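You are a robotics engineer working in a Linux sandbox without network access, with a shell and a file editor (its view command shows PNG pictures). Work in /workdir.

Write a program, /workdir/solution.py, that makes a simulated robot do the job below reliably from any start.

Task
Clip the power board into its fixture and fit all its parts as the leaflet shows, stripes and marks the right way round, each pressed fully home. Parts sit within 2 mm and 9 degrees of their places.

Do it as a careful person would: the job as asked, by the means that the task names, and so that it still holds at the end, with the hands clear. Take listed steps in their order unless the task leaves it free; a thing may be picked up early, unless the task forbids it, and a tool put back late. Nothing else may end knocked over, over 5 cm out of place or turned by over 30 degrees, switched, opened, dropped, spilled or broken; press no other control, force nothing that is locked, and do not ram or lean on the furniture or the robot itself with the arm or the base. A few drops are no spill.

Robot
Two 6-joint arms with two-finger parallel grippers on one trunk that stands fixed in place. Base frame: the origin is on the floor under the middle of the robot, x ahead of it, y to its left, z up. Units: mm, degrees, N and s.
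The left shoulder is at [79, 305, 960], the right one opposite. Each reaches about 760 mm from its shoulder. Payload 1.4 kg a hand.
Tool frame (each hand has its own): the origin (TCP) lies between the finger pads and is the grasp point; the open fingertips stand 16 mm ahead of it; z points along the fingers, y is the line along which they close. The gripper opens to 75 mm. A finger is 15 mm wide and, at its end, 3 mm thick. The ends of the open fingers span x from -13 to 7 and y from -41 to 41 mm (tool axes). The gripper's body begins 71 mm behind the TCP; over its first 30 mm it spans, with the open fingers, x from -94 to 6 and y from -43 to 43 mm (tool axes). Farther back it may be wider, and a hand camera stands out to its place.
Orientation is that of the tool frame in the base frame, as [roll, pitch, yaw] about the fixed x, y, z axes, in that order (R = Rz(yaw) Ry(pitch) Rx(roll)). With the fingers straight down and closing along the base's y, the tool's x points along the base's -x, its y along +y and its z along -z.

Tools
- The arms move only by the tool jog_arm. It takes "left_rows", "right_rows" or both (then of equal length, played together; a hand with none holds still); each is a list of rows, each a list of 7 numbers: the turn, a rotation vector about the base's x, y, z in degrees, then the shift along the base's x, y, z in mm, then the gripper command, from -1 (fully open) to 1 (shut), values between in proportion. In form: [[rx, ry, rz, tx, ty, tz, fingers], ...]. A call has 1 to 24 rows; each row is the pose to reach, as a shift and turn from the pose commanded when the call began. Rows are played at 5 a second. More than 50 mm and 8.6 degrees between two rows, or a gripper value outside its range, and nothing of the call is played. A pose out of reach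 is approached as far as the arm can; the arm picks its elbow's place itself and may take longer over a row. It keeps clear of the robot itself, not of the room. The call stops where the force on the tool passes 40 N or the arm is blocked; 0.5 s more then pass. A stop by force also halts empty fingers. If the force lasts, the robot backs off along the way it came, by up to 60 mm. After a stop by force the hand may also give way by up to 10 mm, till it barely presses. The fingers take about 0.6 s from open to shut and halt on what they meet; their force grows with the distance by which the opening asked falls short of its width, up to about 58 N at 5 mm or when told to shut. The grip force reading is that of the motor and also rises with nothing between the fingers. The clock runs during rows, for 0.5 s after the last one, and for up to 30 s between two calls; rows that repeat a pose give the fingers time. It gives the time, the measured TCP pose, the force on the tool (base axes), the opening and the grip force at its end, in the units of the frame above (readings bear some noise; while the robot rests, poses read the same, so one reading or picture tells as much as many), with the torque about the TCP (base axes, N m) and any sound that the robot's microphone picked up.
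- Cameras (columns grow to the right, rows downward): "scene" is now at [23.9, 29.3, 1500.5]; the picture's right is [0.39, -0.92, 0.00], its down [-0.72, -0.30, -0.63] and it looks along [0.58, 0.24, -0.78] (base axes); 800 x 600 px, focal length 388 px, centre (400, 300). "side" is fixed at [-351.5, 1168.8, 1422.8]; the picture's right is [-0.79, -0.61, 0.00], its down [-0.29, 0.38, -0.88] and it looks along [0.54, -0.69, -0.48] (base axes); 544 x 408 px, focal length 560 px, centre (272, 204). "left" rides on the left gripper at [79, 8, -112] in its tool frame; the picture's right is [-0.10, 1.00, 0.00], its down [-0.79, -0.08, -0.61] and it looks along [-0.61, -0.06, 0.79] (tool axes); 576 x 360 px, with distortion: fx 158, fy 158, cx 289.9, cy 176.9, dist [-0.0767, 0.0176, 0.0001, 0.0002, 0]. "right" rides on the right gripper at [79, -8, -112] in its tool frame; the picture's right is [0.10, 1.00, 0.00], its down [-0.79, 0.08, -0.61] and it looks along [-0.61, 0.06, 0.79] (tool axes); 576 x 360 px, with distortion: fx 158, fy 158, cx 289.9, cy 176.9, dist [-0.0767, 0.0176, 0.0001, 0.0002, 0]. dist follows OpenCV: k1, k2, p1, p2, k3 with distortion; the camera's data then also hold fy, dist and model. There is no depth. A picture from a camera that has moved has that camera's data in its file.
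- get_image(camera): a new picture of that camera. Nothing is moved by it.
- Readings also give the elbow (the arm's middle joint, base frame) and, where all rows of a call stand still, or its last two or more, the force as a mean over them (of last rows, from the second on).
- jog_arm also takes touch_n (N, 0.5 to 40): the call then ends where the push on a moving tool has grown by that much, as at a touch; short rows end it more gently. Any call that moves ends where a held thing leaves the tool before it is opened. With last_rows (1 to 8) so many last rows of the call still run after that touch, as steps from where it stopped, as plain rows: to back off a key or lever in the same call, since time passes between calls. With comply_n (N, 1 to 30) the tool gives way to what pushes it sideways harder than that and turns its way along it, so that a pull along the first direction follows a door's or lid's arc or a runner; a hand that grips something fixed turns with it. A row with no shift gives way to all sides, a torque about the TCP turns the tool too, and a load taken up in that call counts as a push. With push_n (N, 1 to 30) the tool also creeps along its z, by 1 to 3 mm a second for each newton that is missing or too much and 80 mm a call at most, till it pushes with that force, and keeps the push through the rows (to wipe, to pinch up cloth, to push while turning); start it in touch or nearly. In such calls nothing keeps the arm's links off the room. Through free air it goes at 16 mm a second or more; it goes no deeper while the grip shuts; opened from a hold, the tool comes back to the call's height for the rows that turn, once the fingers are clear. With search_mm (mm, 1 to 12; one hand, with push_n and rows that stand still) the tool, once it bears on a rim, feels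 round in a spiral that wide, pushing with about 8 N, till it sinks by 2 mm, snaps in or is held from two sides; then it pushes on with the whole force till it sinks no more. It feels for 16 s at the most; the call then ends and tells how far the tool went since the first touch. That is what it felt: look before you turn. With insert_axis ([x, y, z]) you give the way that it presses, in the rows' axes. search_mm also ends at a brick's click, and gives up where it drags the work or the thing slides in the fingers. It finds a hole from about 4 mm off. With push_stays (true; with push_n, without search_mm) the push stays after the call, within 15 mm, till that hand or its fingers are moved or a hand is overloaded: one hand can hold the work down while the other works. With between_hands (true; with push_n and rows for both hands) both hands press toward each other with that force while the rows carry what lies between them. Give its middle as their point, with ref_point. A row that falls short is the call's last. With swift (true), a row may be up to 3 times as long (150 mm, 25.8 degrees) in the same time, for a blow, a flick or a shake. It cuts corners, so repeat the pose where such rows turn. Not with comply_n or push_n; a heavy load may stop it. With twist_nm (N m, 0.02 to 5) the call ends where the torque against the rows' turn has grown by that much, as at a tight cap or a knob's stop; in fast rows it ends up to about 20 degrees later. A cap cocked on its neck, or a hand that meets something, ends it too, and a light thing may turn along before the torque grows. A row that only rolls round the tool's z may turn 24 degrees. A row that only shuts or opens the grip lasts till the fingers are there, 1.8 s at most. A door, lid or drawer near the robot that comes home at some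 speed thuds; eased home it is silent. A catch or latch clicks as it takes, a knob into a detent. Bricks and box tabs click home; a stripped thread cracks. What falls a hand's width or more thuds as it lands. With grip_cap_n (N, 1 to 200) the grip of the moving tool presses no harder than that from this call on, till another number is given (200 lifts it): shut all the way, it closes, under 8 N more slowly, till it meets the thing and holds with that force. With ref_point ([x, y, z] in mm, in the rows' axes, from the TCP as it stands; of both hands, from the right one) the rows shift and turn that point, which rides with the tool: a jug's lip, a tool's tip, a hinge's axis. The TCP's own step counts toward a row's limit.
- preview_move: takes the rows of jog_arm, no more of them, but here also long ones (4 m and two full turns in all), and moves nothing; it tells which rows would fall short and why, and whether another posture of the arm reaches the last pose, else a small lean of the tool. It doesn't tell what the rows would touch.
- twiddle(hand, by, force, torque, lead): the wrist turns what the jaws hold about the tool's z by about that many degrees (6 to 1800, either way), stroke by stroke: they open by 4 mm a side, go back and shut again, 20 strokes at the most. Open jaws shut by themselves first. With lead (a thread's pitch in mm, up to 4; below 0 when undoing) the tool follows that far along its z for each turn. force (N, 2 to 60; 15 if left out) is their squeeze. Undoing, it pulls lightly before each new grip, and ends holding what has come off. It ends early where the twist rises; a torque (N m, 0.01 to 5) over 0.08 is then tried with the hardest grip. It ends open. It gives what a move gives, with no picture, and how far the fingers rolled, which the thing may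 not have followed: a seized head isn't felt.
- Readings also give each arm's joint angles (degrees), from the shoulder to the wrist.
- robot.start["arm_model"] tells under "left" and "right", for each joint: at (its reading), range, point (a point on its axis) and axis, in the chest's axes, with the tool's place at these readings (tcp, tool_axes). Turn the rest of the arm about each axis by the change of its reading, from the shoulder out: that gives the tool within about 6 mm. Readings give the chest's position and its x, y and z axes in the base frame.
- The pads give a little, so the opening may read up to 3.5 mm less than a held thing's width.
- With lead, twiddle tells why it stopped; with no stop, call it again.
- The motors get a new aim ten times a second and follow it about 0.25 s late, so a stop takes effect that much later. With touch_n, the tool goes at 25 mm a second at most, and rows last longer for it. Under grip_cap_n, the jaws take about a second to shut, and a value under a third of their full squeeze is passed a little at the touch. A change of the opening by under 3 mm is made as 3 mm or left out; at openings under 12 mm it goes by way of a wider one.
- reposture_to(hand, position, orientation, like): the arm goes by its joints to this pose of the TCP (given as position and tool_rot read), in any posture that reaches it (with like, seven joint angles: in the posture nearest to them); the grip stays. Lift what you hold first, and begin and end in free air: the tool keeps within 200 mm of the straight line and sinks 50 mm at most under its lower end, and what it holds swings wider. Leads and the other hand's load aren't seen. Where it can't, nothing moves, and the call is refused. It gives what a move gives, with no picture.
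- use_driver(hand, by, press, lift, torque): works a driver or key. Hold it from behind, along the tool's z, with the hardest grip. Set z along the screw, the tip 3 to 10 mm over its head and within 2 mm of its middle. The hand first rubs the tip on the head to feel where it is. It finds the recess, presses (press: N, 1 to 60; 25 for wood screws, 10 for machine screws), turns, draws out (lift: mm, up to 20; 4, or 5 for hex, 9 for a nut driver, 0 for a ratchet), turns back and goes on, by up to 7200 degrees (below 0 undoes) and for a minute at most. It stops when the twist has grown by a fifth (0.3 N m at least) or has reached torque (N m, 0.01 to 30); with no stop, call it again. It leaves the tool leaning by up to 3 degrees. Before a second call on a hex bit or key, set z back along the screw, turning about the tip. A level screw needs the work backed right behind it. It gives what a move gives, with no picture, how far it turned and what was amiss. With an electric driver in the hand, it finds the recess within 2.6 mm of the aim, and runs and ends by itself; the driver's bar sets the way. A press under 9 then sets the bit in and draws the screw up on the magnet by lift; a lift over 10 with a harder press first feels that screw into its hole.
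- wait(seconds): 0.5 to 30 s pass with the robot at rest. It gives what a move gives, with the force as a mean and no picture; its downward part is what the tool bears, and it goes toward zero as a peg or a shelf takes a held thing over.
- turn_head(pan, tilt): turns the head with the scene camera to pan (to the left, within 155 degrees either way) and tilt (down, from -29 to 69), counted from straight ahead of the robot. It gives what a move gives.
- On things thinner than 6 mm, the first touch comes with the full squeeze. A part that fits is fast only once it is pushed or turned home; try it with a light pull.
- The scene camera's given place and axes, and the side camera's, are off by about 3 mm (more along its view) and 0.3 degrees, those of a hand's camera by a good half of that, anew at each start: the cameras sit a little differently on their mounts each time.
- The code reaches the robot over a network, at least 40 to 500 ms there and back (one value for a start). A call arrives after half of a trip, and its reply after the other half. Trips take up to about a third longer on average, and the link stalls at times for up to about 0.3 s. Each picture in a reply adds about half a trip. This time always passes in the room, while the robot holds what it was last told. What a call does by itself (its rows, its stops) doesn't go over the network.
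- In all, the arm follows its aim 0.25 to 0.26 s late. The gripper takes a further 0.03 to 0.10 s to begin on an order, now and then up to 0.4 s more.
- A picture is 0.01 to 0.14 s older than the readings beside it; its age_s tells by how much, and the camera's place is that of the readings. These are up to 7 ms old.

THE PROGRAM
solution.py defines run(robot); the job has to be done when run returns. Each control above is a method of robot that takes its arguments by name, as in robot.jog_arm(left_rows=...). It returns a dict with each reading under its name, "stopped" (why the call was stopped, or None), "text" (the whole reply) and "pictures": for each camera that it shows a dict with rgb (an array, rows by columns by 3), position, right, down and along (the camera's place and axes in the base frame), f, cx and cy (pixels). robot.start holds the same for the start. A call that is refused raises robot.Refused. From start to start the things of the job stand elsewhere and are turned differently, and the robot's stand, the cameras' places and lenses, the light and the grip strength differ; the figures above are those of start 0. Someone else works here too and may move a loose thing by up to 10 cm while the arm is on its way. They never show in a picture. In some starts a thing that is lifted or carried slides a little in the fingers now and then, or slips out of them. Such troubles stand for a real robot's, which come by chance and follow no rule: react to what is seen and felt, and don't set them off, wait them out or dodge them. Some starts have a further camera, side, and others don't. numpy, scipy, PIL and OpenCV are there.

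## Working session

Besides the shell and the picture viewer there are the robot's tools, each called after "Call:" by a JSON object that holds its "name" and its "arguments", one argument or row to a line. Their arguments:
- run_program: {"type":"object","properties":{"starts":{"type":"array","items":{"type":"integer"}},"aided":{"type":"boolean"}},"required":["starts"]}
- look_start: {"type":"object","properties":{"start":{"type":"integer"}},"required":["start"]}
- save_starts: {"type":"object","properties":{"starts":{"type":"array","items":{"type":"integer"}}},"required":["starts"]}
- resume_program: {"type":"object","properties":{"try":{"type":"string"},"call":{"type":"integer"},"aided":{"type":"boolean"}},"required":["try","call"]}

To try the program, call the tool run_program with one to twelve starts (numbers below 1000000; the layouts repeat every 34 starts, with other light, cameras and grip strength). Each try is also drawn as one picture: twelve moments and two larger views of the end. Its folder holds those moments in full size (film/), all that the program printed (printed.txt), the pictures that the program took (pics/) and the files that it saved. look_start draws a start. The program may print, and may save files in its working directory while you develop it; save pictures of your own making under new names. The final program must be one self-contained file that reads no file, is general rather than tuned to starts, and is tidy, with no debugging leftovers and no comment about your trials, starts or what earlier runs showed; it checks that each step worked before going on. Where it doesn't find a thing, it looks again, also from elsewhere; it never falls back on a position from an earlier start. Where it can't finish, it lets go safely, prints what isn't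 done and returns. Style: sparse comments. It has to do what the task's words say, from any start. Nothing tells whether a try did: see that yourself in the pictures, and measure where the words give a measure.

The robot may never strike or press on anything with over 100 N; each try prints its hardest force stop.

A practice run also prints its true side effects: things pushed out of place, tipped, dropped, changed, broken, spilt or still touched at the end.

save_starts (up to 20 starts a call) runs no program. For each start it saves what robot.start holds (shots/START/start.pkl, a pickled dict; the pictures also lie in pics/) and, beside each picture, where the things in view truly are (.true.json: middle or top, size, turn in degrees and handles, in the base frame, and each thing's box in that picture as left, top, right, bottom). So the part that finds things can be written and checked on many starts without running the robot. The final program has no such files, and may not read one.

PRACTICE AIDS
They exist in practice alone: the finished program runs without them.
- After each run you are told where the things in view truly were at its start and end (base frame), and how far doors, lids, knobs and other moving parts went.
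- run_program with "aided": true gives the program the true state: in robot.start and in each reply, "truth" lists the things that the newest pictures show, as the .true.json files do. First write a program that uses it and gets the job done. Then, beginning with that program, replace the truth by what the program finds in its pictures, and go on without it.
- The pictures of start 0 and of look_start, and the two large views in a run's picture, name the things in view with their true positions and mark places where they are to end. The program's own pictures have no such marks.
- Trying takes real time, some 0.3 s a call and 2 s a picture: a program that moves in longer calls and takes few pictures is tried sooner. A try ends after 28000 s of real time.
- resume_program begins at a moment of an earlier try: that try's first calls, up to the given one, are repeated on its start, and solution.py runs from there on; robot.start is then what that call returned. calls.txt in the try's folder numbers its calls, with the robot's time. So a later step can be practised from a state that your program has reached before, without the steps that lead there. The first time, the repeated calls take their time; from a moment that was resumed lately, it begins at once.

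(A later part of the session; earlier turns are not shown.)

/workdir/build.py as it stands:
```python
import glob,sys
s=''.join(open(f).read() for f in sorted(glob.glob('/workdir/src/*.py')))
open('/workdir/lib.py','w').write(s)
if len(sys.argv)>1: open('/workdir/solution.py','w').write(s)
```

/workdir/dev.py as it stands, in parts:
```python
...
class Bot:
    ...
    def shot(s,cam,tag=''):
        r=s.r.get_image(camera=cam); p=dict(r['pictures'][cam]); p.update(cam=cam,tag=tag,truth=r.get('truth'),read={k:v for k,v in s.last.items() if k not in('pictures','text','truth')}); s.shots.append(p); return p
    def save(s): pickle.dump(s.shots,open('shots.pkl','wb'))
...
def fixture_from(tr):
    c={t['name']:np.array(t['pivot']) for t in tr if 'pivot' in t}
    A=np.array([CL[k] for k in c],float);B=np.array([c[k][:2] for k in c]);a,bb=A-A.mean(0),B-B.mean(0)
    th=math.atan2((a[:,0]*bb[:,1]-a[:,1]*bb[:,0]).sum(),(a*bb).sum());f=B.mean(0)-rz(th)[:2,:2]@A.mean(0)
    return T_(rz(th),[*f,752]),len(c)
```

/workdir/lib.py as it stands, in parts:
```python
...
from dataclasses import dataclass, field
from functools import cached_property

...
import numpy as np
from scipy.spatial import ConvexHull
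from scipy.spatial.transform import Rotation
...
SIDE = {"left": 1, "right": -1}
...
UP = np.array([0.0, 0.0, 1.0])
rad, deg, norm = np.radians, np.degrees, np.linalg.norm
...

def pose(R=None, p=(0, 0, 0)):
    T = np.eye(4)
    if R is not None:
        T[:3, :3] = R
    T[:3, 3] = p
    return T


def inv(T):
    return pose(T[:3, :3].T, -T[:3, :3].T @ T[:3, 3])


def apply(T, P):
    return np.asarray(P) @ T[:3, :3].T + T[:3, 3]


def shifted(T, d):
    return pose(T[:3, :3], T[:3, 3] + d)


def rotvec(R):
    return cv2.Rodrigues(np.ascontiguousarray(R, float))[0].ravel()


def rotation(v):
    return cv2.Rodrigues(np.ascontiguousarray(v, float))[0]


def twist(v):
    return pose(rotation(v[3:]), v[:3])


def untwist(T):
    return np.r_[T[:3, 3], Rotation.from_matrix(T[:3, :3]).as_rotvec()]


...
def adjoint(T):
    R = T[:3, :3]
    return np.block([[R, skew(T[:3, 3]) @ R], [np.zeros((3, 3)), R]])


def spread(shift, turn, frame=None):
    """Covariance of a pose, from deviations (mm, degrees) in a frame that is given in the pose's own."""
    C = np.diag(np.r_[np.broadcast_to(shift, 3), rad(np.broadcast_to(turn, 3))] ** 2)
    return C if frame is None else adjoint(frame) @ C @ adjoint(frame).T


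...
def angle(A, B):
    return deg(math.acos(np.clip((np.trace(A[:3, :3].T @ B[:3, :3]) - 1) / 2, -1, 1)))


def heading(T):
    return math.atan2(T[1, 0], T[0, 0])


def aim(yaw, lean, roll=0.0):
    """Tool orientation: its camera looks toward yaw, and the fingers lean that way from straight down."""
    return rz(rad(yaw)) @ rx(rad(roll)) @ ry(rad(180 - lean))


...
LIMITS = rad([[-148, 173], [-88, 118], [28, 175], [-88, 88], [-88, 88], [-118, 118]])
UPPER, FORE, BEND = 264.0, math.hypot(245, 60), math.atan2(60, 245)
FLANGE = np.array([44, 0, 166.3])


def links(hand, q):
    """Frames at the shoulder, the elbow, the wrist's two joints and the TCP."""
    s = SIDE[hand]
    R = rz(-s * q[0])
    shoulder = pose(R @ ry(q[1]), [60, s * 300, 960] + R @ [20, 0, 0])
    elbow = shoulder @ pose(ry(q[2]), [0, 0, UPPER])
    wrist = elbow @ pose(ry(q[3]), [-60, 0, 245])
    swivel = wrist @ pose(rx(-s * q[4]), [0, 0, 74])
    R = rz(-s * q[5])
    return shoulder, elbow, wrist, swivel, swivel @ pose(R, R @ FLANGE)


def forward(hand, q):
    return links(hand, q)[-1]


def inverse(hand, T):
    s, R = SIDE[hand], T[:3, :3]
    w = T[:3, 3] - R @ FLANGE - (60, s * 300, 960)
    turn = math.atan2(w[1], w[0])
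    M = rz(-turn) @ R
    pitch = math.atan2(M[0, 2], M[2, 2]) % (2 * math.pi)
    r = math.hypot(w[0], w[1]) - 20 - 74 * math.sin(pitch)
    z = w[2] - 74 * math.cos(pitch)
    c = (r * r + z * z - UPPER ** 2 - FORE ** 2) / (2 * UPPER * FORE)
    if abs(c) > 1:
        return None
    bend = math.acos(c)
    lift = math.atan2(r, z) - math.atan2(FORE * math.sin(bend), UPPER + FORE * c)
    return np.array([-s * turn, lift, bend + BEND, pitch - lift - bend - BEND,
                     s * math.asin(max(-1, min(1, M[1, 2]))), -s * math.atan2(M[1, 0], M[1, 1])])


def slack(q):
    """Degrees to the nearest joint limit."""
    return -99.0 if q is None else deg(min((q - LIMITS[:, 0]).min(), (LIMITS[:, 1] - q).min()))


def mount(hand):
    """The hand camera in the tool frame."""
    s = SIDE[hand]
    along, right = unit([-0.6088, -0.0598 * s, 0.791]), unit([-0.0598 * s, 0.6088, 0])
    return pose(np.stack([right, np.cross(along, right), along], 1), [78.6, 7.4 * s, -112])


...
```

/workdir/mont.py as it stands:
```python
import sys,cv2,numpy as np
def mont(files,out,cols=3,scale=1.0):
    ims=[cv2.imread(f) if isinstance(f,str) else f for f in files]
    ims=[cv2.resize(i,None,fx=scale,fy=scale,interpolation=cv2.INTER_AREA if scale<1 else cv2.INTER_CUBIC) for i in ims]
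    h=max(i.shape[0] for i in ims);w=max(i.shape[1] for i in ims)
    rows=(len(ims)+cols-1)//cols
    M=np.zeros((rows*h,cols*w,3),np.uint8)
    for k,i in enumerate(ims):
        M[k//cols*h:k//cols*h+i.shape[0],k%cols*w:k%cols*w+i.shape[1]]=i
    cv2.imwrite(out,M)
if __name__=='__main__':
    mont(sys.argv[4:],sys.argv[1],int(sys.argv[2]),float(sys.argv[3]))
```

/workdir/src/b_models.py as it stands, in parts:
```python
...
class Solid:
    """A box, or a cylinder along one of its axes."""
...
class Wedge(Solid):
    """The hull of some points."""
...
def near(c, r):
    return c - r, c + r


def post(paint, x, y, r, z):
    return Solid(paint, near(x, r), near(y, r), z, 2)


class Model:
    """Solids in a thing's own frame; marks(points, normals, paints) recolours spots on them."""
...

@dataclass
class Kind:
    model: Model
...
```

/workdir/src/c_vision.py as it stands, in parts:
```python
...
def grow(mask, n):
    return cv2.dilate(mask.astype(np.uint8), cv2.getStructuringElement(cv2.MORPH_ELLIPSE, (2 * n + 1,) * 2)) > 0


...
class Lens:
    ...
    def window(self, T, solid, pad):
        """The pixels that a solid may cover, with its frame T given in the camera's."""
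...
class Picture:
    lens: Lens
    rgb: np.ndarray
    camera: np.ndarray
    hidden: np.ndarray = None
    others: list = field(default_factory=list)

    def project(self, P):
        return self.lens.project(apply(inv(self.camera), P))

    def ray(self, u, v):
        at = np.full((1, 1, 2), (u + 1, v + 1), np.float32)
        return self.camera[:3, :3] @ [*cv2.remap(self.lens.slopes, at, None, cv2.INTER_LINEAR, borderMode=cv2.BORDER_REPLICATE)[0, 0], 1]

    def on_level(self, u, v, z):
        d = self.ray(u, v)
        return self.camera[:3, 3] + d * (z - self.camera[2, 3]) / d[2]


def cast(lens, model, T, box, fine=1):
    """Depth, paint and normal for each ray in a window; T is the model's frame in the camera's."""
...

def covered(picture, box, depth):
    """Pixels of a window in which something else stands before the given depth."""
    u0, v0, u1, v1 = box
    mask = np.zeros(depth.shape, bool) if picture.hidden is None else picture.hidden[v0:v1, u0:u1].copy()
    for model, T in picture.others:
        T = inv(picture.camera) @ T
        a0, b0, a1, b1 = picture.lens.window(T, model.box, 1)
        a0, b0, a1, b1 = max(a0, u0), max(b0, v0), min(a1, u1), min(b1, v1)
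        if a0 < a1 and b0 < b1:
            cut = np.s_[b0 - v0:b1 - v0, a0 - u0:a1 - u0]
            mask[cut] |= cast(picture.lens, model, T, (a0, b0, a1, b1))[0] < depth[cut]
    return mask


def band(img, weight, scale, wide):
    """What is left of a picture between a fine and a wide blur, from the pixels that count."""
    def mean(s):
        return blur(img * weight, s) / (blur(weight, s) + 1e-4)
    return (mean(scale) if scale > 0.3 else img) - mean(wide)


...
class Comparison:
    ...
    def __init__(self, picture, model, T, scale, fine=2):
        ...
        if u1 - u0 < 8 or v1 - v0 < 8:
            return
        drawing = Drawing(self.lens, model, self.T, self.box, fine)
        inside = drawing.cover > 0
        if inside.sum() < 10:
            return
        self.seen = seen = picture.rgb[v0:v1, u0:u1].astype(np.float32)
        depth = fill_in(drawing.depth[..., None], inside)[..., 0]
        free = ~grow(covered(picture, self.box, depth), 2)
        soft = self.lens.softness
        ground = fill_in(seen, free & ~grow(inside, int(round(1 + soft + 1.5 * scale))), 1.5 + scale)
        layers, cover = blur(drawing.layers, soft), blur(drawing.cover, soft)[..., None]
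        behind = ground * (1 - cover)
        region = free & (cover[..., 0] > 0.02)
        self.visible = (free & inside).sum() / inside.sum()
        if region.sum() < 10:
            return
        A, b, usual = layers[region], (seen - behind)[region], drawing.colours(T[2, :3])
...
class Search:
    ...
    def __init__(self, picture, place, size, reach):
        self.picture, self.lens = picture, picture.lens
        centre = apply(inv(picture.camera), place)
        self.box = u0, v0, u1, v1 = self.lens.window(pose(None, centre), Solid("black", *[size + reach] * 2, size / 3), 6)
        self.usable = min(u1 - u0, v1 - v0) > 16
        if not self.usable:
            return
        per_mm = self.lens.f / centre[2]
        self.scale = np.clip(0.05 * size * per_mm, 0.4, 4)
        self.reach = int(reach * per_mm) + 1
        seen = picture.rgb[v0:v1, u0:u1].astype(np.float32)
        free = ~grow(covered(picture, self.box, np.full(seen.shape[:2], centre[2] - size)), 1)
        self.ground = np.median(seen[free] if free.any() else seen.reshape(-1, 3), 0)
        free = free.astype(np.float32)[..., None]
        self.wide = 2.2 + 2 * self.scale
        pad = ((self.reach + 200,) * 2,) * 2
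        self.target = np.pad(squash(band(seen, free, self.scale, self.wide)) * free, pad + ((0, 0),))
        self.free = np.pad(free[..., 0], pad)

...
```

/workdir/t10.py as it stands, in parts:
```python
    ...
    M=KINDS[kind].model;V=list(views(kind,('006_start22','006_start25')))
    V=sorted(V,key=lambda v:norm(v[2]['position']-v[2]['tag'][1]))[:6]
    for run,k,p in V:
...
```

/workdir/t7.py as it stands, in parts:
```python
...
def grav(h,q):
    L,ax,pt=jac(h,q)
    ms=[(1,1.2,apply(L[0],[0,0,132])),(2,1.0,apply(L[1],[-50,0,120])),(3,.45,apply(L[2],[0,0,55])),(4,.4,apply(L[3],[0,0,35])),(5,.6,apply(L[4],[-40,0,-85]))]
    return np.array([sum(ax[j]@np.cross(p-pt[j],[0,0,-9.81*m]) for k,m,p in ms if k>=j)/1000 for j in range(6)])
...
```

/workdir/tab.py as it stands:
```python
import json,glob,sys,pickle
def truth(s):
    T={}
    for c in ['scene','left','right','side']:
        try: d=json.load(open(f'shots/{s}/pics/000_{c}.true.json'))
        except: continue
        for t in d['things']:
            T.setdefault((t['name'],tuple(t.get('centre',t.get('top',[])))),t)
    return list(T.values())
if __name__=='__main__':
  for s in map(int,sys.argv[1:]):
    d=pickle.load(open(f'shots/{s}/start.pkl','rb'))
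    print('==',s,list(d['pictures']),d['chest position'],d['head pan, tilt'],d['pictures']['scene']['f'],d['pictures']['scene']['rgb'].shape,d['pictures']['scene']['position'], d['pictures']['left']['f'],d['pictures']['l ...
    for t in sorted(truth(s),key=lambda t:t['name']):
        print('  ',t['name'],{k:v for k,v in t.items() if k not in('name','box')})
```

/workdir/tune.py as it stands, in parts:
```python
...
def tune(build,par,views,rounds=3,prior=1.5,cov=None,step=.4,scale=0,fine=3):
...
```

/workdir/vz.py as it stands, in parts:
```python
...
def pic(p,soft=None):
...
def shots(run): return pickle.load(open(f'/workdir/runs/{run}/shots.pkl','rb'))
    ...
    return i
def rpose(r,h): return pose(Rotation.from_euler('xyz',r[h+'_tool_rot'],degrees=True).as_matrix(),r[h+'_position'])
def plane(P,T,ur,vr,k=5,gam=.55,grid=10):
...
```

View /workdir/v/a.png

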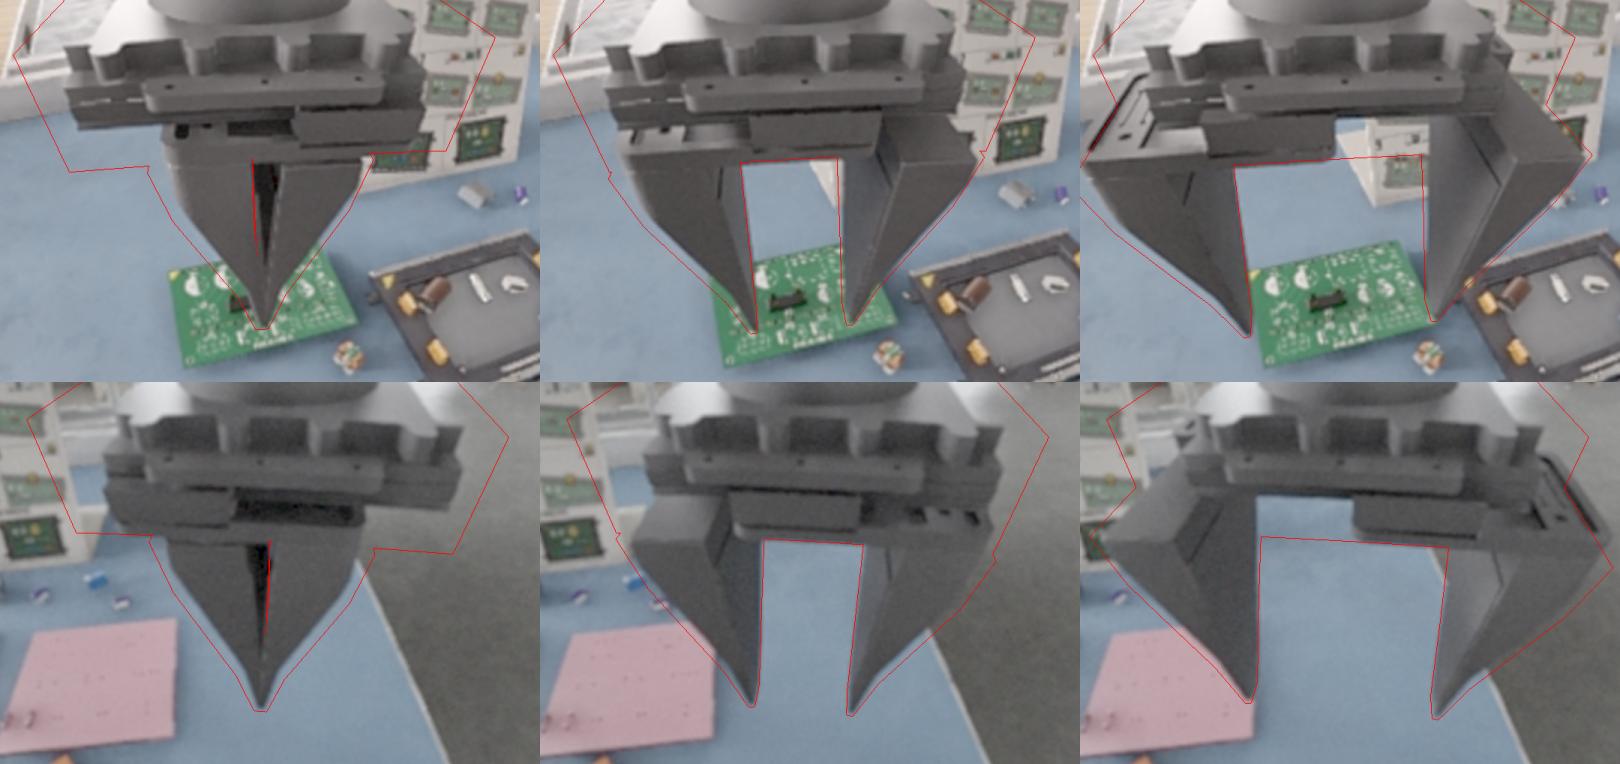

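```bash
cd /workdir && cat > t14.py <<'E'
from tune import *
def finger(s,g,p):
    def sec(z,x0,x1,y0,y1): return [(x,s*(g/2+y),z) for x in(x0,x1) for y in(y0,y1)]
    A=sec(16,p['a0'],7,p['ai'],p['at']);B=sec(-8,p['b0'],7,p['bi'],p['bt']);C=sec(-46,p['c0'],7,p['ci'],p['ct'])
    return [Wedge('finger',A+B),Wedge('finger',B+C)]
PAR=dict(a0=-4,ai=0,at=2.5,b0=-27,bi=.7,bt=7.5,c0=-70,ci=2.5,ct=21)
def tips(g,p): return Model(finger(1,g,p)+finger(-1,g,p))
V=[]
for run in ('009_start22','009_start7','009_start12'):
    for p in shots(run):
      if p['tag'][0]=='own' and p['tag'][1] in(-1,):
        h=p['cam'];P=pic(p,.8);P.camera=mount(h);P.hidden=np.zeros((360,576),bool);P.hidden[205:]=True
        V.append([P,np.eye(4),np.eye(4)])
p=tune(lambda **k:tips(75,k),PAR,V,3,cov=spread(2,.2,mount('left')),prior=1,fine=2)
for run in ('009_start22','009_start7','009_start12'):
    for q in shots(run):
      if q['tag'][0]=='own' and q['tag'][1] in(-1,-.3,.2):
        h=q['cam'];P=pic(q,.8);P.camera=mount(h);P.hidden=np.zeros((360,576),bool);P.hidden[205:]=True;g=q['read'][h+'_finger_gap']
        e=fit(P,tips(g,p),np.eye(4),spread(2,.2,mount(h)),(1.5,.7,0,0));print(run,h,g,untwist(e.T)*[1,1,1,57,57,57],round(e.match,2),np.sqrt(np.diag(e.cov))[:3])
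E
OMP_NUM_THREADS=1 python t14.py
```

```text
0.692 {'a0': -4.3, 'ai': -0.0, 'at': 2.8, 'b0': -26.6, 'bi': 0.8, 'bt': 6.9, 'c0': -70.0, 'ci': 2.9, 'ct': 21.8}
0.804 {'a0': -4.4, 'ai': -0.0, 'at': 2.9, 'b0': -26.5, 'bi': 0.7, 'bt': 6.8, 'c0': -70.0, 'ci': 3.2, 'ct': 22.2}
0.799 {'a0': -4.6, 'ai': 0.0, 'at': 2.9, 'b0': -26.2, 'bi': 0.7, 'bt': 6.8, 'c0': -69.6, 'ci': 3.2, 'ct': 22.3}
sd [0.12 0.02 0.05 0.1  0.04 0.04 0.86 0.09 0.07]
009_start22 left 29.9 [-0.69 -1.17 -0.55 -0.02 -0.06 -0.01] 0.75 [0.24 0.08 0.47]
009_start22 left 49.0 [-0.81 -1.08 -0.32 -0.07 -0.08  0.07] 0.86 [0.16 0.07 0.33]
009_start22 left 75.0 [-0.55 -1.13 -0.52 -0.1  -0.04  0.07] 0.87 [0.12 0.09 0.26]
009_start22 right 29.9 [-0.8  -0.21 -2.04  0.11 -0.07  0.01] 0.94 [0.23 0.06 0.47]
009_start22 right 49.0 [-1.25 -0.19 -1.13  0.11 -0.   -0.03] 0.94 [0.15 0.06 0.31]
009_start22 right 75.0 [-1.26 -0.24 -0.93  0.06  0.01 -0.12] 0.96 [0.1  0.07 0.24]
009_start7 left 30.0 [-1.72  2.82 -2.85  0.03 -0.13 -0.06] 0.94 [0.24 0.06 0.48]
009_start7 left 49.0 [-1.77  2.88 -2.4  -0.09 -0.08 -0.  ] 0.95 [0.15 0.06 0.33]
009_start7 left 75.0 [-1.57  2.8  -2.75 -0.02 -0.09 -0.01] 0.95 [0.1  0.08 0.26]
009_start7 right 30.0 [-4.25 -0.37  0.67  0.18 -0.11  0.06] 0.94 [0.28 0.07 0.55]
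009_start7 right 49.0 [-4.21 -0.35  0.85  0.19 -0.09  0.06] 0.95 [0.17 0.07 0.37]
009_start7 right 75.0 [-4.18 -0.46  0.7   0.18 -0.09  0.01] 0.95 [0.12 0.08 0.27]
009_start12 left 30.1 [-4.62 -2.83  1.07  0.13 -0.04 -0.03] 0.87 [0.32 0.09 0.64]
009_start12 left 49.0 [-4.95 -2.76  1.88  0.02 -0.07  0.04] 0.9 [0.19 0.07 0.41]
009_start12 left 75.0 [-4.45 -2.77  1.16  0.07 -0.    0.08] 0.91 [0.12 0.08 0.29]
009_start12 right 30.1 [ 0.66 -1.96 -4.08  0.09 -0.1   0.04] 0.95 [0.24 0.06 0.5 ]
009_start12 right 49.0 [ 1.18 -1.9  -5.03  0.01 -0.13  0.1 ] 0.97 [0.14 0.06 0.32]
009_start12 right 75.0 [ 1.25 -1.93 -5.06  0.02 -0.04  0.02] 0.97 [0.09 0.07 0.22]
```

```bash
cd /workdir && cat > t15.py <<'E'
from vz import *
from tab import truth
R=[]
for s in range(34):
    for t in truth(s):
        if 'size' in t and 'plate' not in t['name'] and 'rest' not in t['name']:
            c=np.array(t['centre']);d=[norm(c[:2]-[60,300*k]) for k in(1,-1)];k=(1,-1)[int(np.argmin(d))]
            az=deg(math.atan2(c[1]-300*k,c[0]-60))
            R.append((int(min(d)),s,t['name'],t['centre'],t['tilt'],int((t['yaw']-az+180)%360-180)))
R.sort(reverse=True);print(len(R))
for r in R[:36]: print(r)
print(np.histogram([r[0] for r in R],np.arange(100,800,50)))
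for r in R[-6:]: print(r)
print(set(t['name'] for s in range(34) for t in truth(s)))
for d in range(500,760,20):
    print(d,[l for l in range(0,90) if slack(inverse('left',pose(aim(0,l),[60+d,300,755])@pose(None,[0,0,-10])))>2][:1],end=' ')
E
OMP_NUM_THREADS=1 python t15.py
```

```text
476
(723, 8, 'finned regulator', [727.0, 20.0, 751.0], 90, -97)
(711, 21, 'transformer', [764.0, -194.0, 759.0], 0, -178)
(703, 13, 'power board', [715.0, 42.0, 765.0], 13, 98)
(682, 30, 'transformer', [720.0, -126.0, 759.0], 0, 174)
(675, 26, 'small capacitor', [706.0, -103.0, 748.0], 90, -52)
(675, 2, 'small capacitor', [694.0, -66.0, 748.0], 90, -71)
(668, 30, 'signal header', [675.0, -37.0, 746.0], 70, -69)
(668, 12, 'signal header', [712.0, -151.0, 746.0], 70, 95)
(662, 16, 'power board', [720.0, 242.0, 767.0], 0, -138)
(659, 31, 'large capacitor', [653.0, 12.0, 752.0], 90, 105)
(653, 23, 'transformer', [653.0, -25.0, 759.0], 0, -28)
(649, 30, 'small capacitor', [679.0, 104.0, 748.0], 90, 2)
(643, 24, 'small capacitor', [684.0, -143.0, 748.0], 90, 170)
(643, 9, 'transformer', [680.0, -126.0, 759.0], 0, -114)
(642, 12, 'finned regulator', [669.0, -96.0, 751.0], 90, -31)
(640, 20, 'finned regulator', [639.0, 27.0, 751.0], 90, 73)
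(639, 12, 'transformer', [653.0, 60.0, 759.0], 0, -70)
(636, 21, 'four-way terminal', [693.0, -236.0, 747.0], 90, 57)
(636, 0, 'small capacitor', [657.0, -78.0, 748.0], 90, 130)
(633, 26, 'board relay', [693.0, -303.0, 753.0], 0, 129)
(633, 10, 'large capacitor', [646.0, 59.0, 752.0], 90, -39)
(633, 1, 'three-way terminal', [633.0, -29.0, 747.0], 90, -177)
(631, 6, 'transformer', [673.0, -147.0, 759.0], 0, 35)
(629, 0, 'finned regulator', [671.0, 148.0, 751.0], 90, -98)
(625, 8, 'small capacitor', [615.0, -12.0, 748.0], 90, -107)
(624, 33, 'board relay', [684.0, -303.0, 753.0], 0, 48)
(624, 22, 'small capacitor', [631.0, -46.0, 748.0], 90, 40)
(624, 22, 'finned regulator', [627.0, 38.0, 751.0], 90, 141)
(622, 31, 'signal header', [682.0, -290.0, 746.0], 70, 163)
(621, 6, 'board relay', [639.0, -75.0, 753.0], 0, 143)
(620, 18, 'transformer', [609.0, 11.0, 759.0], 0, -30)
(619, 22, 'board relay', [656.0, -131.0, 753.0], 0, -67)
(617, 32, 'board relay', [616.0, -31.0, 753.0], 0, 13)
(617, 11, 'finned regulator', [619.0, -37.0, 751.0], 90, 157)
(617, 6, 'large capacitor', [623.0, 46.0, 752.0], 90, -93)
(616, 16, 'transformer', [658.0, -448.0, 759.0], 0, 174)
(array([ 2, 16, 32, 35, 76, 54, 62, 62, 49, 41, 36,  8,  3]), array([100, 150, 200, 250, 300, 350, 400, 450, 500, 550, 600, 650, 700, 750]))
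(170, 4, 'board relay', [199.0, -202.0, 753.0], 0, -163)
(169, 19, 'signal header', [226.0, -336.0, 746.0], 70, 96)
(168, 14, 'ring choke', [211.0, 374.0, 756.0], 0, -120)
(163, 1, 'cartridge fuse', [194.0, -394.0, 745.0], 0, -124)
(139, 28, 'three-way terminal', [191.0, 347.0, 747.0], 90, -157)
(127, 11, 'large capacitor', [184.0, 330.0, 752.0], 90, 60)
{'signal header', 'front right swing clip', 'board relay', 'four-way terminal', 'three-way terminal', 'ring choke', 'finned regulator', 'cartridge fuse', 'power board', 'large capacitor', 'back left swing clip', 'back right swing clip', 'wide kitting plate', 'front left swing clip', 'small capacitor', 'narrow kitting plate', 'transformer'}
500 [4] 520 [9] 540 [13] 560 [18] 580 [22] 600 [27] 620 [31] 640 [36] 660 [41] 680 [46] 700 [52] 720 [59] 740 [68] 
```

```bash
cd /workdir && cat t4.py | head -40; cat > t16.py <<'E'
from vz import *
from tab import truth
from dev import fixture_from
for s in range(34):
    tr=truth(s);F,n=fixture_from(tr)
    ins=[t['name'][:9] for t in tr if 'size' in t and 'plate' not in t['name'] and 'board'!=t['name'][-5:] and (np.abs(apply(inv(F),t['centre'])[:2])<[140,100]).all()]
    b=[t for t in tr if t['name']=='power board']
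    print(s,n,F[:2,3].round(),round(deg(heading(F))),b and (b[0]['centre'],b[0]['yaw'],b[0]['tilt']),ins)
E
OMP_NUM_THREADS=1 python t16.py; cat runs/009_start22/calls.txt | head -8; grep -h TXT runs/*/printed.txt | cut -c1-330 | sort | uniq | shuf -n 10 --random-source=lib.py
```

```text
from vz import *
sol=list(FIXTURE.solids)
for sx in (-1,1):
  for sy in (-1,1):
    sol+=[Solid('amber',near(sx*109,5),(sy*21,sy*43),(.3,3)),Solid('amber',near(sx*109,2.5),(sy*22,sy*42),(3,14.5))]
M=Model(sol,FIXTURE.marks)
FX={22:(440,106,11.3),7:(480,-3,-1),12:(486,49,11)}
def coarse(P,T):
    c=Comparison(P,M,T,3,1)
    b,du,dv=best_shift(c,18)
    uv=P.project(T[:3,3]); a,d=unit(P.ray(*uv)),unit(P.ray(*(uv+[du,dv])))
    R=rotation(np.cross(a,d)); return pose(None,P.camera[:3,3])@pose(R)@pose(None,-P.camera[:3,3])@T
if __name__=='__main__':
  out=[];ims=[]
  for r,(x,y,yaw) in FX.items():
    F=pose(rz(rad(yaw-90)),[x,y,752])
    for k,p in enumerate(shots(f'009_start{r}')):
        if p['tag'][0] not in('cal','fine'): continue
        P=pic(p,.8); t=time.time()
        e=fit(P,M,F,spread(15,5),(5,3,2,1,0,0),start=coarse(P,F))
        out.append(dict(r=r,k=k,h=p['cam'],tag=p['tag'],tool=rpose(p['read'],p['cam']),cam=P.camera,F=F,T=e.T,cov=e.cov,match=e.match))
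        if k%9==0: print(r,k,p['cam'],round(e.match,2),e.T[:3,3]-F[:3,3],deg(rotvec(e.T[:3,:3]@F[:3,:3].T)),round(time.time()-t,2))
        if r==7 and k in (9,18,63): ims+=show(e.last,600)
  pickle.dump(out,open('cal.pkl','wb')); mont(ims,'v/a.png',3)
  print(np.percentile([o['match'] for o in out],[5,10,25,50,75]))
0 1 [553. 356.] 0 ([473.0, 584.0, 763.0], -154.0, 7) []
1 2 [471. -69.] -105 ([641.0, 305.0, 763.0], 50.0, 11) ['board rel', 'four-way ', 'large cap']
2 2 [436.  77.] -88 ([473.0, 330.0, 767.0], 65.0, 0) ['large cap', 'cartridge']
3 2 [478.  40.] -97 ([589.0, 427.0, 765.0], 32.0, 10) ['small cap', 'transform']
4 2 [430.  56.] -103 ([605.0, 404.0, 766.0], -110.0, 10) ['small cap', 'small cap', 'large cap', 'cartridge']
5 2 [472. -32.] -96 ([619.0, 277.0, 767.0], -119.0, 4) ['large cap']
6 1 [ 395. -136.] 0 ([561.0, 343.0, 766.0], 91.0, 7) ['signal he', 'small cap', 'board rel', 'large cap']
7 2 [480.  -3.] -91 ([637.0, 318.0, 767.0], -96.0, 0) ['board rel']
8 2 [465. 234.] -78 ([499.0, 489.0, 764.0], -91.0, 12) ['small cap', 'board rel']
9 1 [351. -10.] 0 ([547.0, 376.0, 767.0], 97.0, 0) ['signal he', 'small cap', 'board rel']
10 1 [627. 163.] 0 ([641.0, 328.0, 767.0], -94.0, 0) ['board rel']
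11 2 [431. 132.] -75 ([460.0, 534.0, 763.0], 89.0, 11) ['board rel']
12 2 [486.  49.] -79 ([517.0, 380.0, 762.0], 48.0, 6) ['small cap', 'board rel']
13 1 [ 317. -333.] 0 ([715.0, 42.0, 765.0], 77.0, 13) ['signal he', 'small cap', 'board rel', 'ring chok', 'transform']
14 2 [401.  87.] -89 ([528.0, 434.0, 767.0], -60.0, 0) ['small cap', 'large cap', 'cartridge']
15 1 [269. -46.] 0 ([607.0, 344.0, 765.0], 58.0, 7) ['board rel', 'cartridge']
16 1 [625.  48.] 0 ([720.0, 242.0, 767.0], -144.0, 0) ['large cap']
17 2 [450. -44.] -99 ([608.0, 369.0, 764.0], -36.0, 7) []
18 2 [473.  57.] -81 ([492.0, 273.0, 767.0], 171.0, 0) ['small cap', 'ring chok']
19 2 [481. -25.] -99 ([577.0, 229.0, 766.0], -14.0, 11) ['ring chok', 'large cap']
20 2 [428. 121.] -82 ([484.0, 397.0, 766.0], 94.0, 6) ['board rel', 'large cap']
21 2 [516.  90.] -80 ([544.0, 402.0, 767.0], 101.0, 0) ['board rel']
22 2 [440. 106.] -79 ([479.0, 396.0, 767.0], -81.0, 0) ['signal he', 'board rel', 'large cap', 'cartridge']
23 1 [377.  13.] 0 ([561.0, 473.0, 763.0], -179.0, 7) ['signal he', 'board rel', 'board rel', 'finned re']
24 1 [582. 174.] 0 ([548.0, 269.0, 766.0], -100.0, 6) []
25 2 [398. -16.] -86 ([342.0, 422.0, 756.0], 46.0, 3) ['large cap']
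26 2 [532. 132.] -77 ([615.0, 329.0, 764.0], -84.0, 12) ['signal he', 'cartridge']
27 2 [441.  74.] -84 ([481.0, 308.0, 763.0], 36.0, 7) ['cartridge']
28 2 [400. 105.] -85 ([378.0, 325.0, 766.0], 29.0, 2) ['transform']
29 2 [459.  33.] -89 ([526.0, 346.0, 762.0], -176.0, 6) ['transform', 'large cap']
30 1 [586. 315.] 0 ([585.0, 559.0, 764.0], -93.0, 12) ['three-way']
31 1 [382. -62.] 0 ([583.0, 443.0, 766.0], -155.0, 8) ['small cap', 'board rel', 'cartridge']
32 2 [442.  37.] -90 ([617.0, 394.0, 763.0], 0.0, 6) ['large cap']
33 2 [492.  27.] -83 ([462.0, 464.0, 765.0], -19.0, 9) ['large cap']
1 2.7 s jog_arm
2 4.5 s jog_arm
3 5.9 s turn_head
4 6.2 s get_image
5 8.0 s turn_head
6 8.2 s get_image
7 10.5 s turn_head
8 10.8 s get_image
  TXT ['right hand out of reach, approached as far as the arm can: row 1 (row 1: the arm is stretched; short by 20.0 mm and 0.0 degrees)', 'stops so far: 3, the hardest at 52 N']
  TXT ['right hand out of reach, approached as far as the arm can: row 2 (row 2: the arm is stretched; short by 26.0 mm and 0.0 degrees)', 'stops so far: 3, the hardest at 52 N']
  TXT ['left hand out of reach, approached as far as the arm can: row 1 (row 1: joint 4 at its end (1 is at the shoulder); short by 9.0 mm and 6.0 degrees)', 'stops so far: 2, the hardest at 52 N']
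  TXT ["left hand out of reach, approached as far as the arm can: row 3 (row 3: the arm would meet the robot's body; short by 3.0 mm and 3.0 degrees)"]
  TXT ['left hand out of reach, approached as far as the arm can: row 1 (row 1: joint 6 at its end (1 is at the shoulder); short by 8.0 mm and 7.0 degrees)', 'stops so far: 4, the hardest at 52 N']
  TXT ['left hand out of reach, approached as far as the arm can: row 1 (row 1: joint 4 at its end (1 is at the shoulder); short by 10.0 mm and 7.0 degrees)', 'stops so far: 2, the hardest at 52 N']
  TXT ['left hand out of reach, approached as far as the arm can: row 2 (row 2: joint 4 at its end (1 is at the shoulder); short by 9.0 mm and 7.0 degrees)', 'stops so far: 2, the hardest at 52 N', 'stopped in row 2 (left hand): the force on the tool passed its limit at 41 N (the readings are from after the stop); the commanded 
  TXT ['right hand out of reach, approached as far as the arm can: row 1 (row 1: joint 4 at its end (1 is at the shoulder); short by 9.0 mm and 8.0 degrees)']
  TXT ['right hand out of reach, approached as far as the arm can: row 1 (row 1: joint 5 at its end (1 is at the shoulder); short by 9.0 mm and 6.0 degrees)']
  TXT ['left_mean force: [-1.19, 0.7, 0.09]', 'right_mean force: [0.45, -0.51, -0.41]']
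```

```bash
cd /workdir && python - <<'E'
p='/workdir/src/a_geometry.py'; s=open(p).read()
i=s.index('def pose(');j=s.index('def rotvec(')
s=s[:i]+'''def pose(R=None, p=(0, 0, 0)):
    T = np.zeros(np.broadcast_shapes(np.shape(R)[:-2], np.shape(p)[:-1]) + (4, 4))
    T[..., :3, :3], T[..., :3, 3], T[..., 3, 3] = np.eye(3) if R is None else R, p, 1
    return T


def inv(T):
    R = np.swapaxes(T[..., :3, :3], -1, -2)
    return pose(R, -(R @ T[..., :3, 3:])[..., 0])


def apply(T, P):
    """Points under one pose, or under each of many."""
    P = np.asarray(P, float)
    return P @ np.swapaxes(T[..., :3, :3], -1, -2) + (T[..., None, :3, 3] if T.ndim > 2 and P.ndim > 1 else T[..., :3, 3])


def shifted(T, d):
    return pose(T[..., :3, :3], T[..., :3, 3] + d)


'''+s[j:]
i=s.index('def rx(');j=s.index('def pose(')
s=s[:i]+'''def about(axis, a):
    R, i, j = np.zeros(np.shape(a) + (3, 3)), (axis + 1) % 3, (axis + 2) % 3
    R[..., axis, axis], R[..., i, i], R[..., j, i] = 1, np.cos(a), np.sin(a)
    R[..., j, j], R[..., i, j] = R[..., i, i], -R[..., j, i]
    return R


rx, ry, rz = (partial(about, axis) for axis in range(3))


'''+s[j:]
s=s.replace('from functools import cached_property','from functools import cached_property, lru_cache, partial')
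s=s.replace('''    return deg(math.acos(np.clip((np.trace(A[:3, :3].T @ B[:3, :3]) - 1) / 2, -1, 1)))''','''    return deg(np.arccos(np.clip(((A[..., :3, :3] * B[..., :3, :3]).sum((-1, -2)) - 1) / 2, -1, 1)))''')
i=s.index('def links(');j=s.index('def mount(')
s=s[:i]+'''def links(hand, q):
    """Frames at the shoulder, the elbow, the wrist's two joints and the TCP."""
    s, q = SIDE[hand], np.moveaxis(q, -1, 0)
    R = rz(-s * q[0])
    shoulder = pose(R @ ry(q[1]), [60, s * 300, 960] + R @ [20, 0, 0])
    elbow = shoulder @ pose(ry(q[2]), [0, 0, UPPER])
    wrist = elbow @ pose(ry(q[3]), [-60, 0, 245])
    swivel = wrist @ pose(rx(-s * q[4]), [0, 0, 74])
    R = rz(-s * q[5])
    return shoulder, elbow, wrist, swivel, swivel @ pose(R, R @ FLANGE)


def forward(hand, q):
    return links(hand, q)[-1]


def inverse(hand, T):
    """Joint angles for tool poses; out of reach, the elbow comes out beyond its limit."""
    s, R = SIDE[hand], T[..., :3, :3]
    x, y, z = np.moveaxis(T[..., :3, 3] - R @ FLANGE - (60, s * 300, 960), -1, 0)
    turn = np.arctan2(y, x)
    M = rz(-turn) @ R
    pitch = np.arctan2(M[..., 0, 2], M[..., 2, 2]) % (2 * math.pi)
    r, z = np.hypot(x, y) - 20 - 74 * np.sin(pitch), z - 74 * np.cos(pitch)
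    c = np.clip((r * r + z * z - UPPER ** 2 - FORE ** 2) / (2 * UPPER * FORE), -1, 1)
    bend = np.arccos(c)
    lift = np.arctan2(r, z) - np.arctan2(FORE * np.sin(bend), UPPER + FORE * c)
    return np.stack([-s * turn, lift, bend + BEND, pitch - lift - bend - BEND,
                     s * np.arcsin(np.clip(M[..., 1, 2], -1, 1)), -s * np.arctan2(M[..., 1, 0], M[..., 1, 1])], -1)


def slack(q):
    """Degrees to the nearest joint limit."""
    return deg(np.minimum(q - LIMITS[:, 0], LIMITS[:, 1] - q).min(-1))


def axes(hand, frames):
    """Direction of each joint's axis, and a point on it."""
    s, (shoulder, elbow, wrist, swivel, tool) = SIDE[hand], frames
    ways = [(0, 0, -s), shoulder[:3, 1], elbow[:3, 1], wrist[:3, 1], -s * swivel[:3, 0], -s * tool[:3, 2]]
    return np.array(ways), np.array([(60, s * 300, 960)] + [T[:3, 3] for T in (shoulder, elbow, wrist, swivel, swivel)])


def sag(hand, q):
    """How far the arm's weight bends each joint beyond its reading."""
    frames = links(hand, q)
    ways, points = axes(hand, frames)
    centres = np.array([apply(T, c) for T, c in zip(frames, LINK_CENTRES)])
    moments = np.cross(centres - points[:, None], -9.81e-3 * UP) * (np.arange(1, 6) >= np.arange(6)[:, None])[..., None]
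    return GIVE * np.einsum("jk,jlk,l->j", ways, moments, LINK_MASSES)


'''+s[j:]
s=s.replace('''FLANGE = np.array([44, 0, 166.3])
''','''FLANGE = np.array([44, 0, 166.3])
LINK_MASSES = 1.2, 1.0, 0.45, 0.4, 0.6
LINK_CENTRES = (0, 0, 132), (-50, 0, 120), (0, 0, 55), (0, 0, 35), (-40, 0, -85)
GIVE = rad([0, 0.06, 0.03, 0.4, 0.3, 0.3])
BACKLASH = rad([0.19, 0.06, 0.02, 0.02, 0.05, 0.07])
FRICTION = rad([0.24, 0.84, 0.33, 0.25, 0.33, 0.3])
''')
open(p,'w').write(s)

p='/workdir/src/b_models.py'; s=open(p).read()
s=s.replace('''@dataclass
class Kind:''','''# Sections of a finger: z, the x of its slanted edge, its inner and its outer face.
FINGER = (16, -5, 0, 2.9), (-8, -26.5, 0.7, 6.8), (-46, -70, 3.2, 22.3), (-52, -94, 3.2, 27), (-66, -94, 3.2, 27)
EDGE = 6.5


@lru_cache(32)
def fingers(gap, pieces=2):
    return Model([Wedge("finger", [(x, s * (gap / 2 + y), z) for z, slant, *faces in FINGER[k:k + 2] for x in (slant, EDGE) for y in faces])
                  for s in (-1, 1) for k in range(pieces)])


@lru_cache(32)
def gripper(hand, gap):
    y = 9 * SIDE[hand]
    body = [Solid("finger", (-94, 7), 43, (-92, -65)), post("finger", -44, 0, 29, (-200, -92)),
            Solid("finger", (-20, 90), near(y, 10), (-130, -113)), Solid("finger", (73, 103), near(y, 12), (-139, -109))]
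    return Model(fingers(gap, 4).solids + body)


@lru_cache(32)
def bulk(hand, gap):
    """Balls (x, y, z, radius) that fill the gripper; those far from the fingertips are generous."""
    balls = []
    for z in (14.6, 11, 7, 2, -4, -11, -19, -28, -39, -54):
        slant, inner, outer = (np.interp(-z, [-f[0] for f in FINGER], [f[k] for f in FINGER]) for k in (1, 2, 3))
        r = (outer - inner) / 2
        for x in np.linspace(slant + r, EDGE - r, int((EDGE - slant) / (2.5 + 1.3 * r)) + 1):
            balls += [(x, s * (gap / 2 + inner + r), z, r + max(-0.04 * z, 0)) for s in (-1, 1)]
    balls += [(x, y, -78, 20) for x in (-81, -56, -31, -6) for y in (-30, -10, 10, 30)]
    balls += [(-44, 0, z, 34) for z in (-110, -140, -170)] + [(x, 9 * SIDE[hand], -122, 13) for x in (0, 20, 40, 60)]
    return np.array(balls + [(88, 9 * SIDE[hand], -124, 19)])


@dataclass
class Kind:''')
open(p,'w').write(s)

p='/workdir/src/c_vision.py'; s=open(p).read()
i=s.index('def covered(');j=s.index('def band(')
s=s[:i]+'''def nearest(picture, box):
    """Depth of the other things in a window."""
    u0, v0, u1, v1 = box
    depth = np.full((v1 - v0, u1 - u0), np.inf, np.float32)
    for model, T in picture.others:
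        T = inv(picture.camera) @ T
        a0, b0, a1, b1 = picture.lens.window(T, model.box, 1)
        a0, b0, a1, b1 = max(a0, u0), max(b0, v0), min(a1, u1), min(b1, v1)
        if a0 < a1 and b0 < b1:
            cut = np.s_[b0 - v0:b1 - v0, a0 - u0:a1 - u0]
            depth[cut] = np.minimum(depth[cut], cast(picture.lens, model, T, (a0, b0, a1, b1))[0])
    return depth


'''+s[j:]
s=s.replace('''        free = ~grow(covered(picture, self.box, depth), 2)
''','''        free = ~grow(nearest(picture, self.box) < np.where(inside, depth, np.inf), 1 + int(scale > 1))
''')
s=s.replace('''        free = ~grow(covered(picture, self.box, np.full(seen.shape[:2], centre[2] - size)), 1)
''','''        free = ~grow(nearest(picture, self.box) < centre[2] + size / 2, 1)
''')
s=s.replace('''    hidden: np.ndarray = None
''','')
open(p,'w').write(s)
E
cat > src/d_robot.py <<'E'


# ---------------------------------------------------------------- the robot and what it knows

class Trouble(Exception):
    """A step did not go as it should."""


class Belief:
    """The joint uncertainty of the arms' errors and the things' poses."""

    def __init__(self):
        self.cov, self.spans = np.zeros((0, 0)), {}

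    def reset(self, owner, cov):
        if owner not in self.spans:
            self.spans[owner] = slice(len(self.cov), len(self.cov) + len(cov))
            self.cov = np.pad(self.cov, (0, len(cov)))
        span = self.spans[owner]
        self.cov[span], self.cov[:, span] = 0, 0
        self.cov[span, span] = cov

    def blur(self, owner, cov, first=0, keep=1.0):
        span = slice(self.spans[owner].start + first, self.spans[owner].start + first + len(cov))
        self.cov[span] *= keep
        self.cov[:, span] *= keep
        self.cov[span, span] += cov

    def effect(self, owner, J, first=0):
        H, start = np.zeros((6, len(self.cov))), self.spans[owner].start + first
        H[:, start:start + J.shape[1]] = J
        return H

    def update(self, H, before, after, change):
        K = self.cov @ H.T @ np.linalg.inv(before)
        self.cov -= K @ (before - after) @ K.T
        self.cov = (self.cov + self.cov.T) / 2
        for owner, span in self.spans.items():
            owner.correct(K[span] @ change)


class Thing:
    """Something to be moved; its pose T is given in the tool frame while an arm holds it."""

    def __init__(self, belief, name, model, T, cov):
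        self.belief, self.name, self.model = belief, name, model
        self.put(T, cov)

    def put(self, T, cov, holder=None):
        self.T, self.holder = T, holder
        self.belief.reset(self, cov)

    def correct(self, change):
        self.T = self.T @ twist(change)

    @property
    def world(self):
        return self.holder.tool @ self.T if self.holder else self.T

    @property
    def middle(self):
        return apply(self.world, self.model.middle)

    def effect(self):
        H = self.belief.effect(self, np.eye(6))
        return H + adjoint(inv(self.T)) @ self.holder.effect() if self.holder else H


MIDDLE = pose(None, (450, 0, 760))
WOBBLE = spread(0.8, 0.25, pose(None, (-20, 0, -60)))


class Arm:
    """One arm. Its errors are those of its stand, its joints' zeros, the posture at hand and its camera's seat."""

    def __init__(self, rig, hand):
        self.rig, self.hand, self.belief = rig, hand, rig.belief
        self.errors, self.droop, self.lag = np.zeros(24), rad([0, -0.1, -0.12, 0, 0, 0]), np.zeros(6)
        self.order, self.q, self.opening, self.lens = None, None, 75.0, None
        self.belief.reset(self, block_diag(spread(15, 1), np.diag(rad([2.0] * 6) ** 2), WOBBLE, spread(2.5, 0.25)))

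    def read(self, reply, anew):
        self.reading = pose(Rotation.from_euler("xyz", reply[self.hand + "_tool_rot"], degrees=True).as_matrix(),
                            reply[self.hand + "_position"])
        self.force, self.gap = np.array(reply[self.hand + "_force"]), reply[self.hand + "_finger_gap"]
        q = inverse(self.hand, self.reading)
        if self.q is not None:
            moved = np.abs(q - self.q)
            keep = math.exp(-deg(moved.sum()) / 90)
            self.errors[12:18] *= keep
            self.belief.blur(self, (1 - keep ** 2) * WOBBLE, 12, keep)
            self.lag = np.where(moved > rad(0.12), np.tanh((inverse(self.hand, self.order) - q) / rad(0.2)), self.lag)
        if anew:
            self.order = self.reading
        self.q, self.bent = q, sag(self.hand, q) - BACKLASH * self.lag

    def correct(self, change):
        self.errors += change

    @property
    def stand(self):
        return MIDDLE @ twist(self.errors[:6]) @ inv(MIDDLE)

    def poses(self, q):
        """Where the tool truly is at these readings."""
        return self.stand @ forward(self.hand, q + self.errors[6:12] + self.bent) @ twist(self.errors[12:18])

    def joints(self, T):
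        """The readings at which the tool is truly at these poses."""
        q = inverse(self.hand, inv(self.stand) @ T @ inv(twist(self.errors[12:18]))) - self.errors[6:12]
        return q - (sag(self.hand, q) if q.ndim == 1 else self.bent)

    @property
    def tool(self):
        return self.poses(self.q)

    @property
    def seat(self):
        return mount(self.hand) @ twist(self.errors[18:])

    def effect(self):
        """How the errors move the tool, in its own frame."""
        frames = links(self.hand, self.q + self.errors[6:12])
        ways, points = axes(self.hand, frames)
        back = inv(frames[-1])
        by_joints = adjoint(back) @ np.vstack([np.cross(points, ways).T, ways.T])
        return self.belief.effect(self, np.hstack([adjoint(back @ MIDDLE), by_joints, np.eye(6)]))

    def play(self, orders, **options):
        """Runs through poses of the robot's own reckoning; tells whether nothing stopped it."""
        for k in range(0, len(orders), 24):
            part = orders[k:k + 24]
            rows = [[*deg(rotvec(T[:3, :3] @ self.order[:3, :3].T)).tolist(), *(T[:3, 3] - self.order[:3, 3]).tolist(),
                     float(np.clip(1 - self.opening / 37.5, -1, 1))] for T in part]
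            reply = self.rig.robot.jog_arm(**{self.hand + "_rows": rows}, **options)
            self.order = part[-1]
            self.rig.take(reply, self, bool(reply["stopped"]) or "out of reach" in reply["text"] or "push_n" in options)
            if reply["stopped"]:
                return False
        return True

    def follow(self, path, **options):
        """Runs through joint angles, leading each joint by its friction."""
        lead, last, orders = np.clip(inverse(self.hand, self.order) - self.q - self.droop, -FRICTION, FRICTION), self.q, []
        for q in path:
            share = np.minimum(np.abs(q - last) / rad(0.08), 1)
            lead, last = lead + share * (FRICTION * np.sign(q - last) - lead), q
            orders.append(forward(self.hand, np.clip(q + lead + self.droop, *LIMITS.T)))
        return self.play(fill(self.order, orders), **options)

    def glide(self, *goals, step=15, **options):
        """Moves the tool along straight lines."""
        return self.follow([self.joints(T) for T in fill(self.tool, goals, step, step / 3)], **options)

    def grip(self, opening, **options):
        self.opening = opening
        self.play([self.order], **options)


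def fill(start, goals, step=49, turn=8.4):
    """Poses along straight lines through the goals, in steps of limited size."""
    poses = []
    for goal in goals:
        d, v = goal[:3, 3] - start[:3, 3], Rotation.from_matrix(goal[:3, :3] @ start[:3, :3].T).as_rotvec()
        n = math.ceil(max(norm(d) / step, deg(norm(v)) / turn, 1))
        poses += [pose(rotation(v * k / n) @ start[:3, :3], start[:3, 3] + d * k / n) for k in range(1, n + 1)]
        start = goal
    return poses


def stride(arm, stops):
    """Joint angles along straight lines in joint space, at about one row each."""
    path, last = [], arm.q
    for stop in stops:
        poses = forward(arm.hand, np.linspace(last, stop, 9))
        n = math.ceil(8 * max(norm(np.diff(poses[:, :3, 3], axis=0), axis=1).max() / 40, angle(poses[1:], poses[:-1]).max() / 7, 0.1))
        path += list(np.linspace(last, stop, n + 1)[1:])
        last = stop
    return np.array(path)


class Rig:
    """The robot's controls and cameras."""

    def __init__(self, robot):
        self.robot, self.belief = robot, Belief()
        self.arms = {hand: Arm(self, hand) for hand in SIDE}
        self.lenses = {name: Lens(robot.start["pictures"][name]) for name in ("scene", *SIDE)}
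        for arm in self.arms.values():
            arm.read(robot.start, True)

    def take(self, reply, mover=None, anew=False):
        self.reply = reply
        for arm in self.arms.values():
            arm.read(reply, anew and arm is mover)

    def picture(self, name):
        data = self.robot.get_image(camera=name)["pictures"][name]
        R = Rotation.from_matrix(np.stack([data["right"], data["down"], data["along"]], 1)).as_matrix()
        return Picture(self.lenses[name], data["rgb"], pose(R, data["position"]))
E
sed -i 's/^from scipy.spatial import ConvexHull/from scipy.linalg import block_diag\nfrom scipy.spatial import ConvexHull/' src/a_geometry.py
python build.py; cat > t17.py <<'E'
from lib import *
import t7,time
q=rad([10,30,100,20,15,40.])
print(deg(sag('left',q)),np.array([0,.06,.03,.4,.3,.3])*t7.grav('left',q)) if 0 else None
print(deg(sag('left',q)),deg(inverse('right',forward('right',np.array([q,q])))))
for f in (lambda:sag('left',q),lambda:forward('left',q),lambda:inverse('left',np.eye(4)),lambda:twist(q),lambda:inv(np.eye(4)),lambda:apply(np.eye(4),q[:3])):
    t=time.time();[f() for _ in range(200)];print((time.time()-t)*5)
print(bulk('left',20).shape)
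E
OMP_NUM_THREADS=1 python t17.py
```

```text
left [-0.07 -0.22 -0.35  0.01  0.05 -0.04] [0.18 0.19 0.16 0.05 0.06 0.06]
[[-0.0966, -0.7874, -0.6088, 78.9963], [0.9953, -0.0766, -0.0589, 7.3669], [-0.0003, -0.6116, 0.7911, -112.145], [0.0, 0.0, 0.0, 1.0]]
right [ 0.01  0.12  0.34 -0.01  0.06  0.01] [0.21 0.2  0.21 0.06 0.05 0.05]
[[0.0982, -0.7872, -0.6089, 78.2997], [0.9952, 0.0771, 0.0608, -7.362], [-0.0009, -0.6119, 0.7909, -111.8085], [0.0, 0.0, 0.0, 1.0]]
[ 0.    0.55  0.16  0.31 -0.04 -0.  ] [[ 10.  30. 100.  20.  15.  40.]
 [ 10.  30. 100.  20.  15.  40.]]
0.09972929954528809
0.04771709442138672
0.030177831649780273
0.00870823860168457
0.00641942024230957
0.003802776336669922
(126, 4)
```

View /workdir/start0/pics/000_side.png

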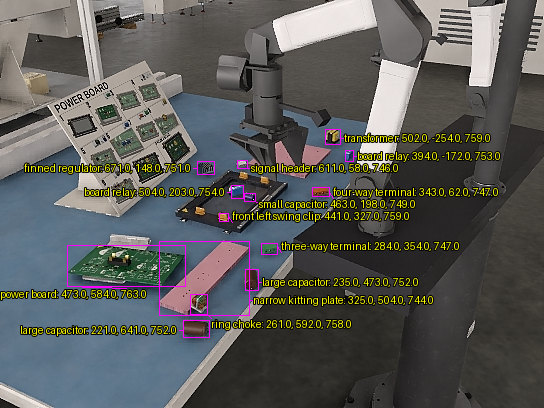

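```bash
cd /workdir && cat > t18.py <<'E'
from vz import *
S=[p for p in shots('009_start22') if p['tag'] in('survey',) or p['tag'][0]=='survey']
print([(p['tag'],p['position']) for p in S])
mont([p['rgb'][...,::-1] for p in S],'v/a.png',3,.8)
E
rm -f v/*.png; OMP_NUM_THREADS=1 python t18.py
```

```text
[('survey', array([  26. ,    0.1, 1495.5])), ('survey', array([  13. ,   41.3, 1495.5])), ('survey', array([  13. ,  -41.3, 1495.5]))]
```

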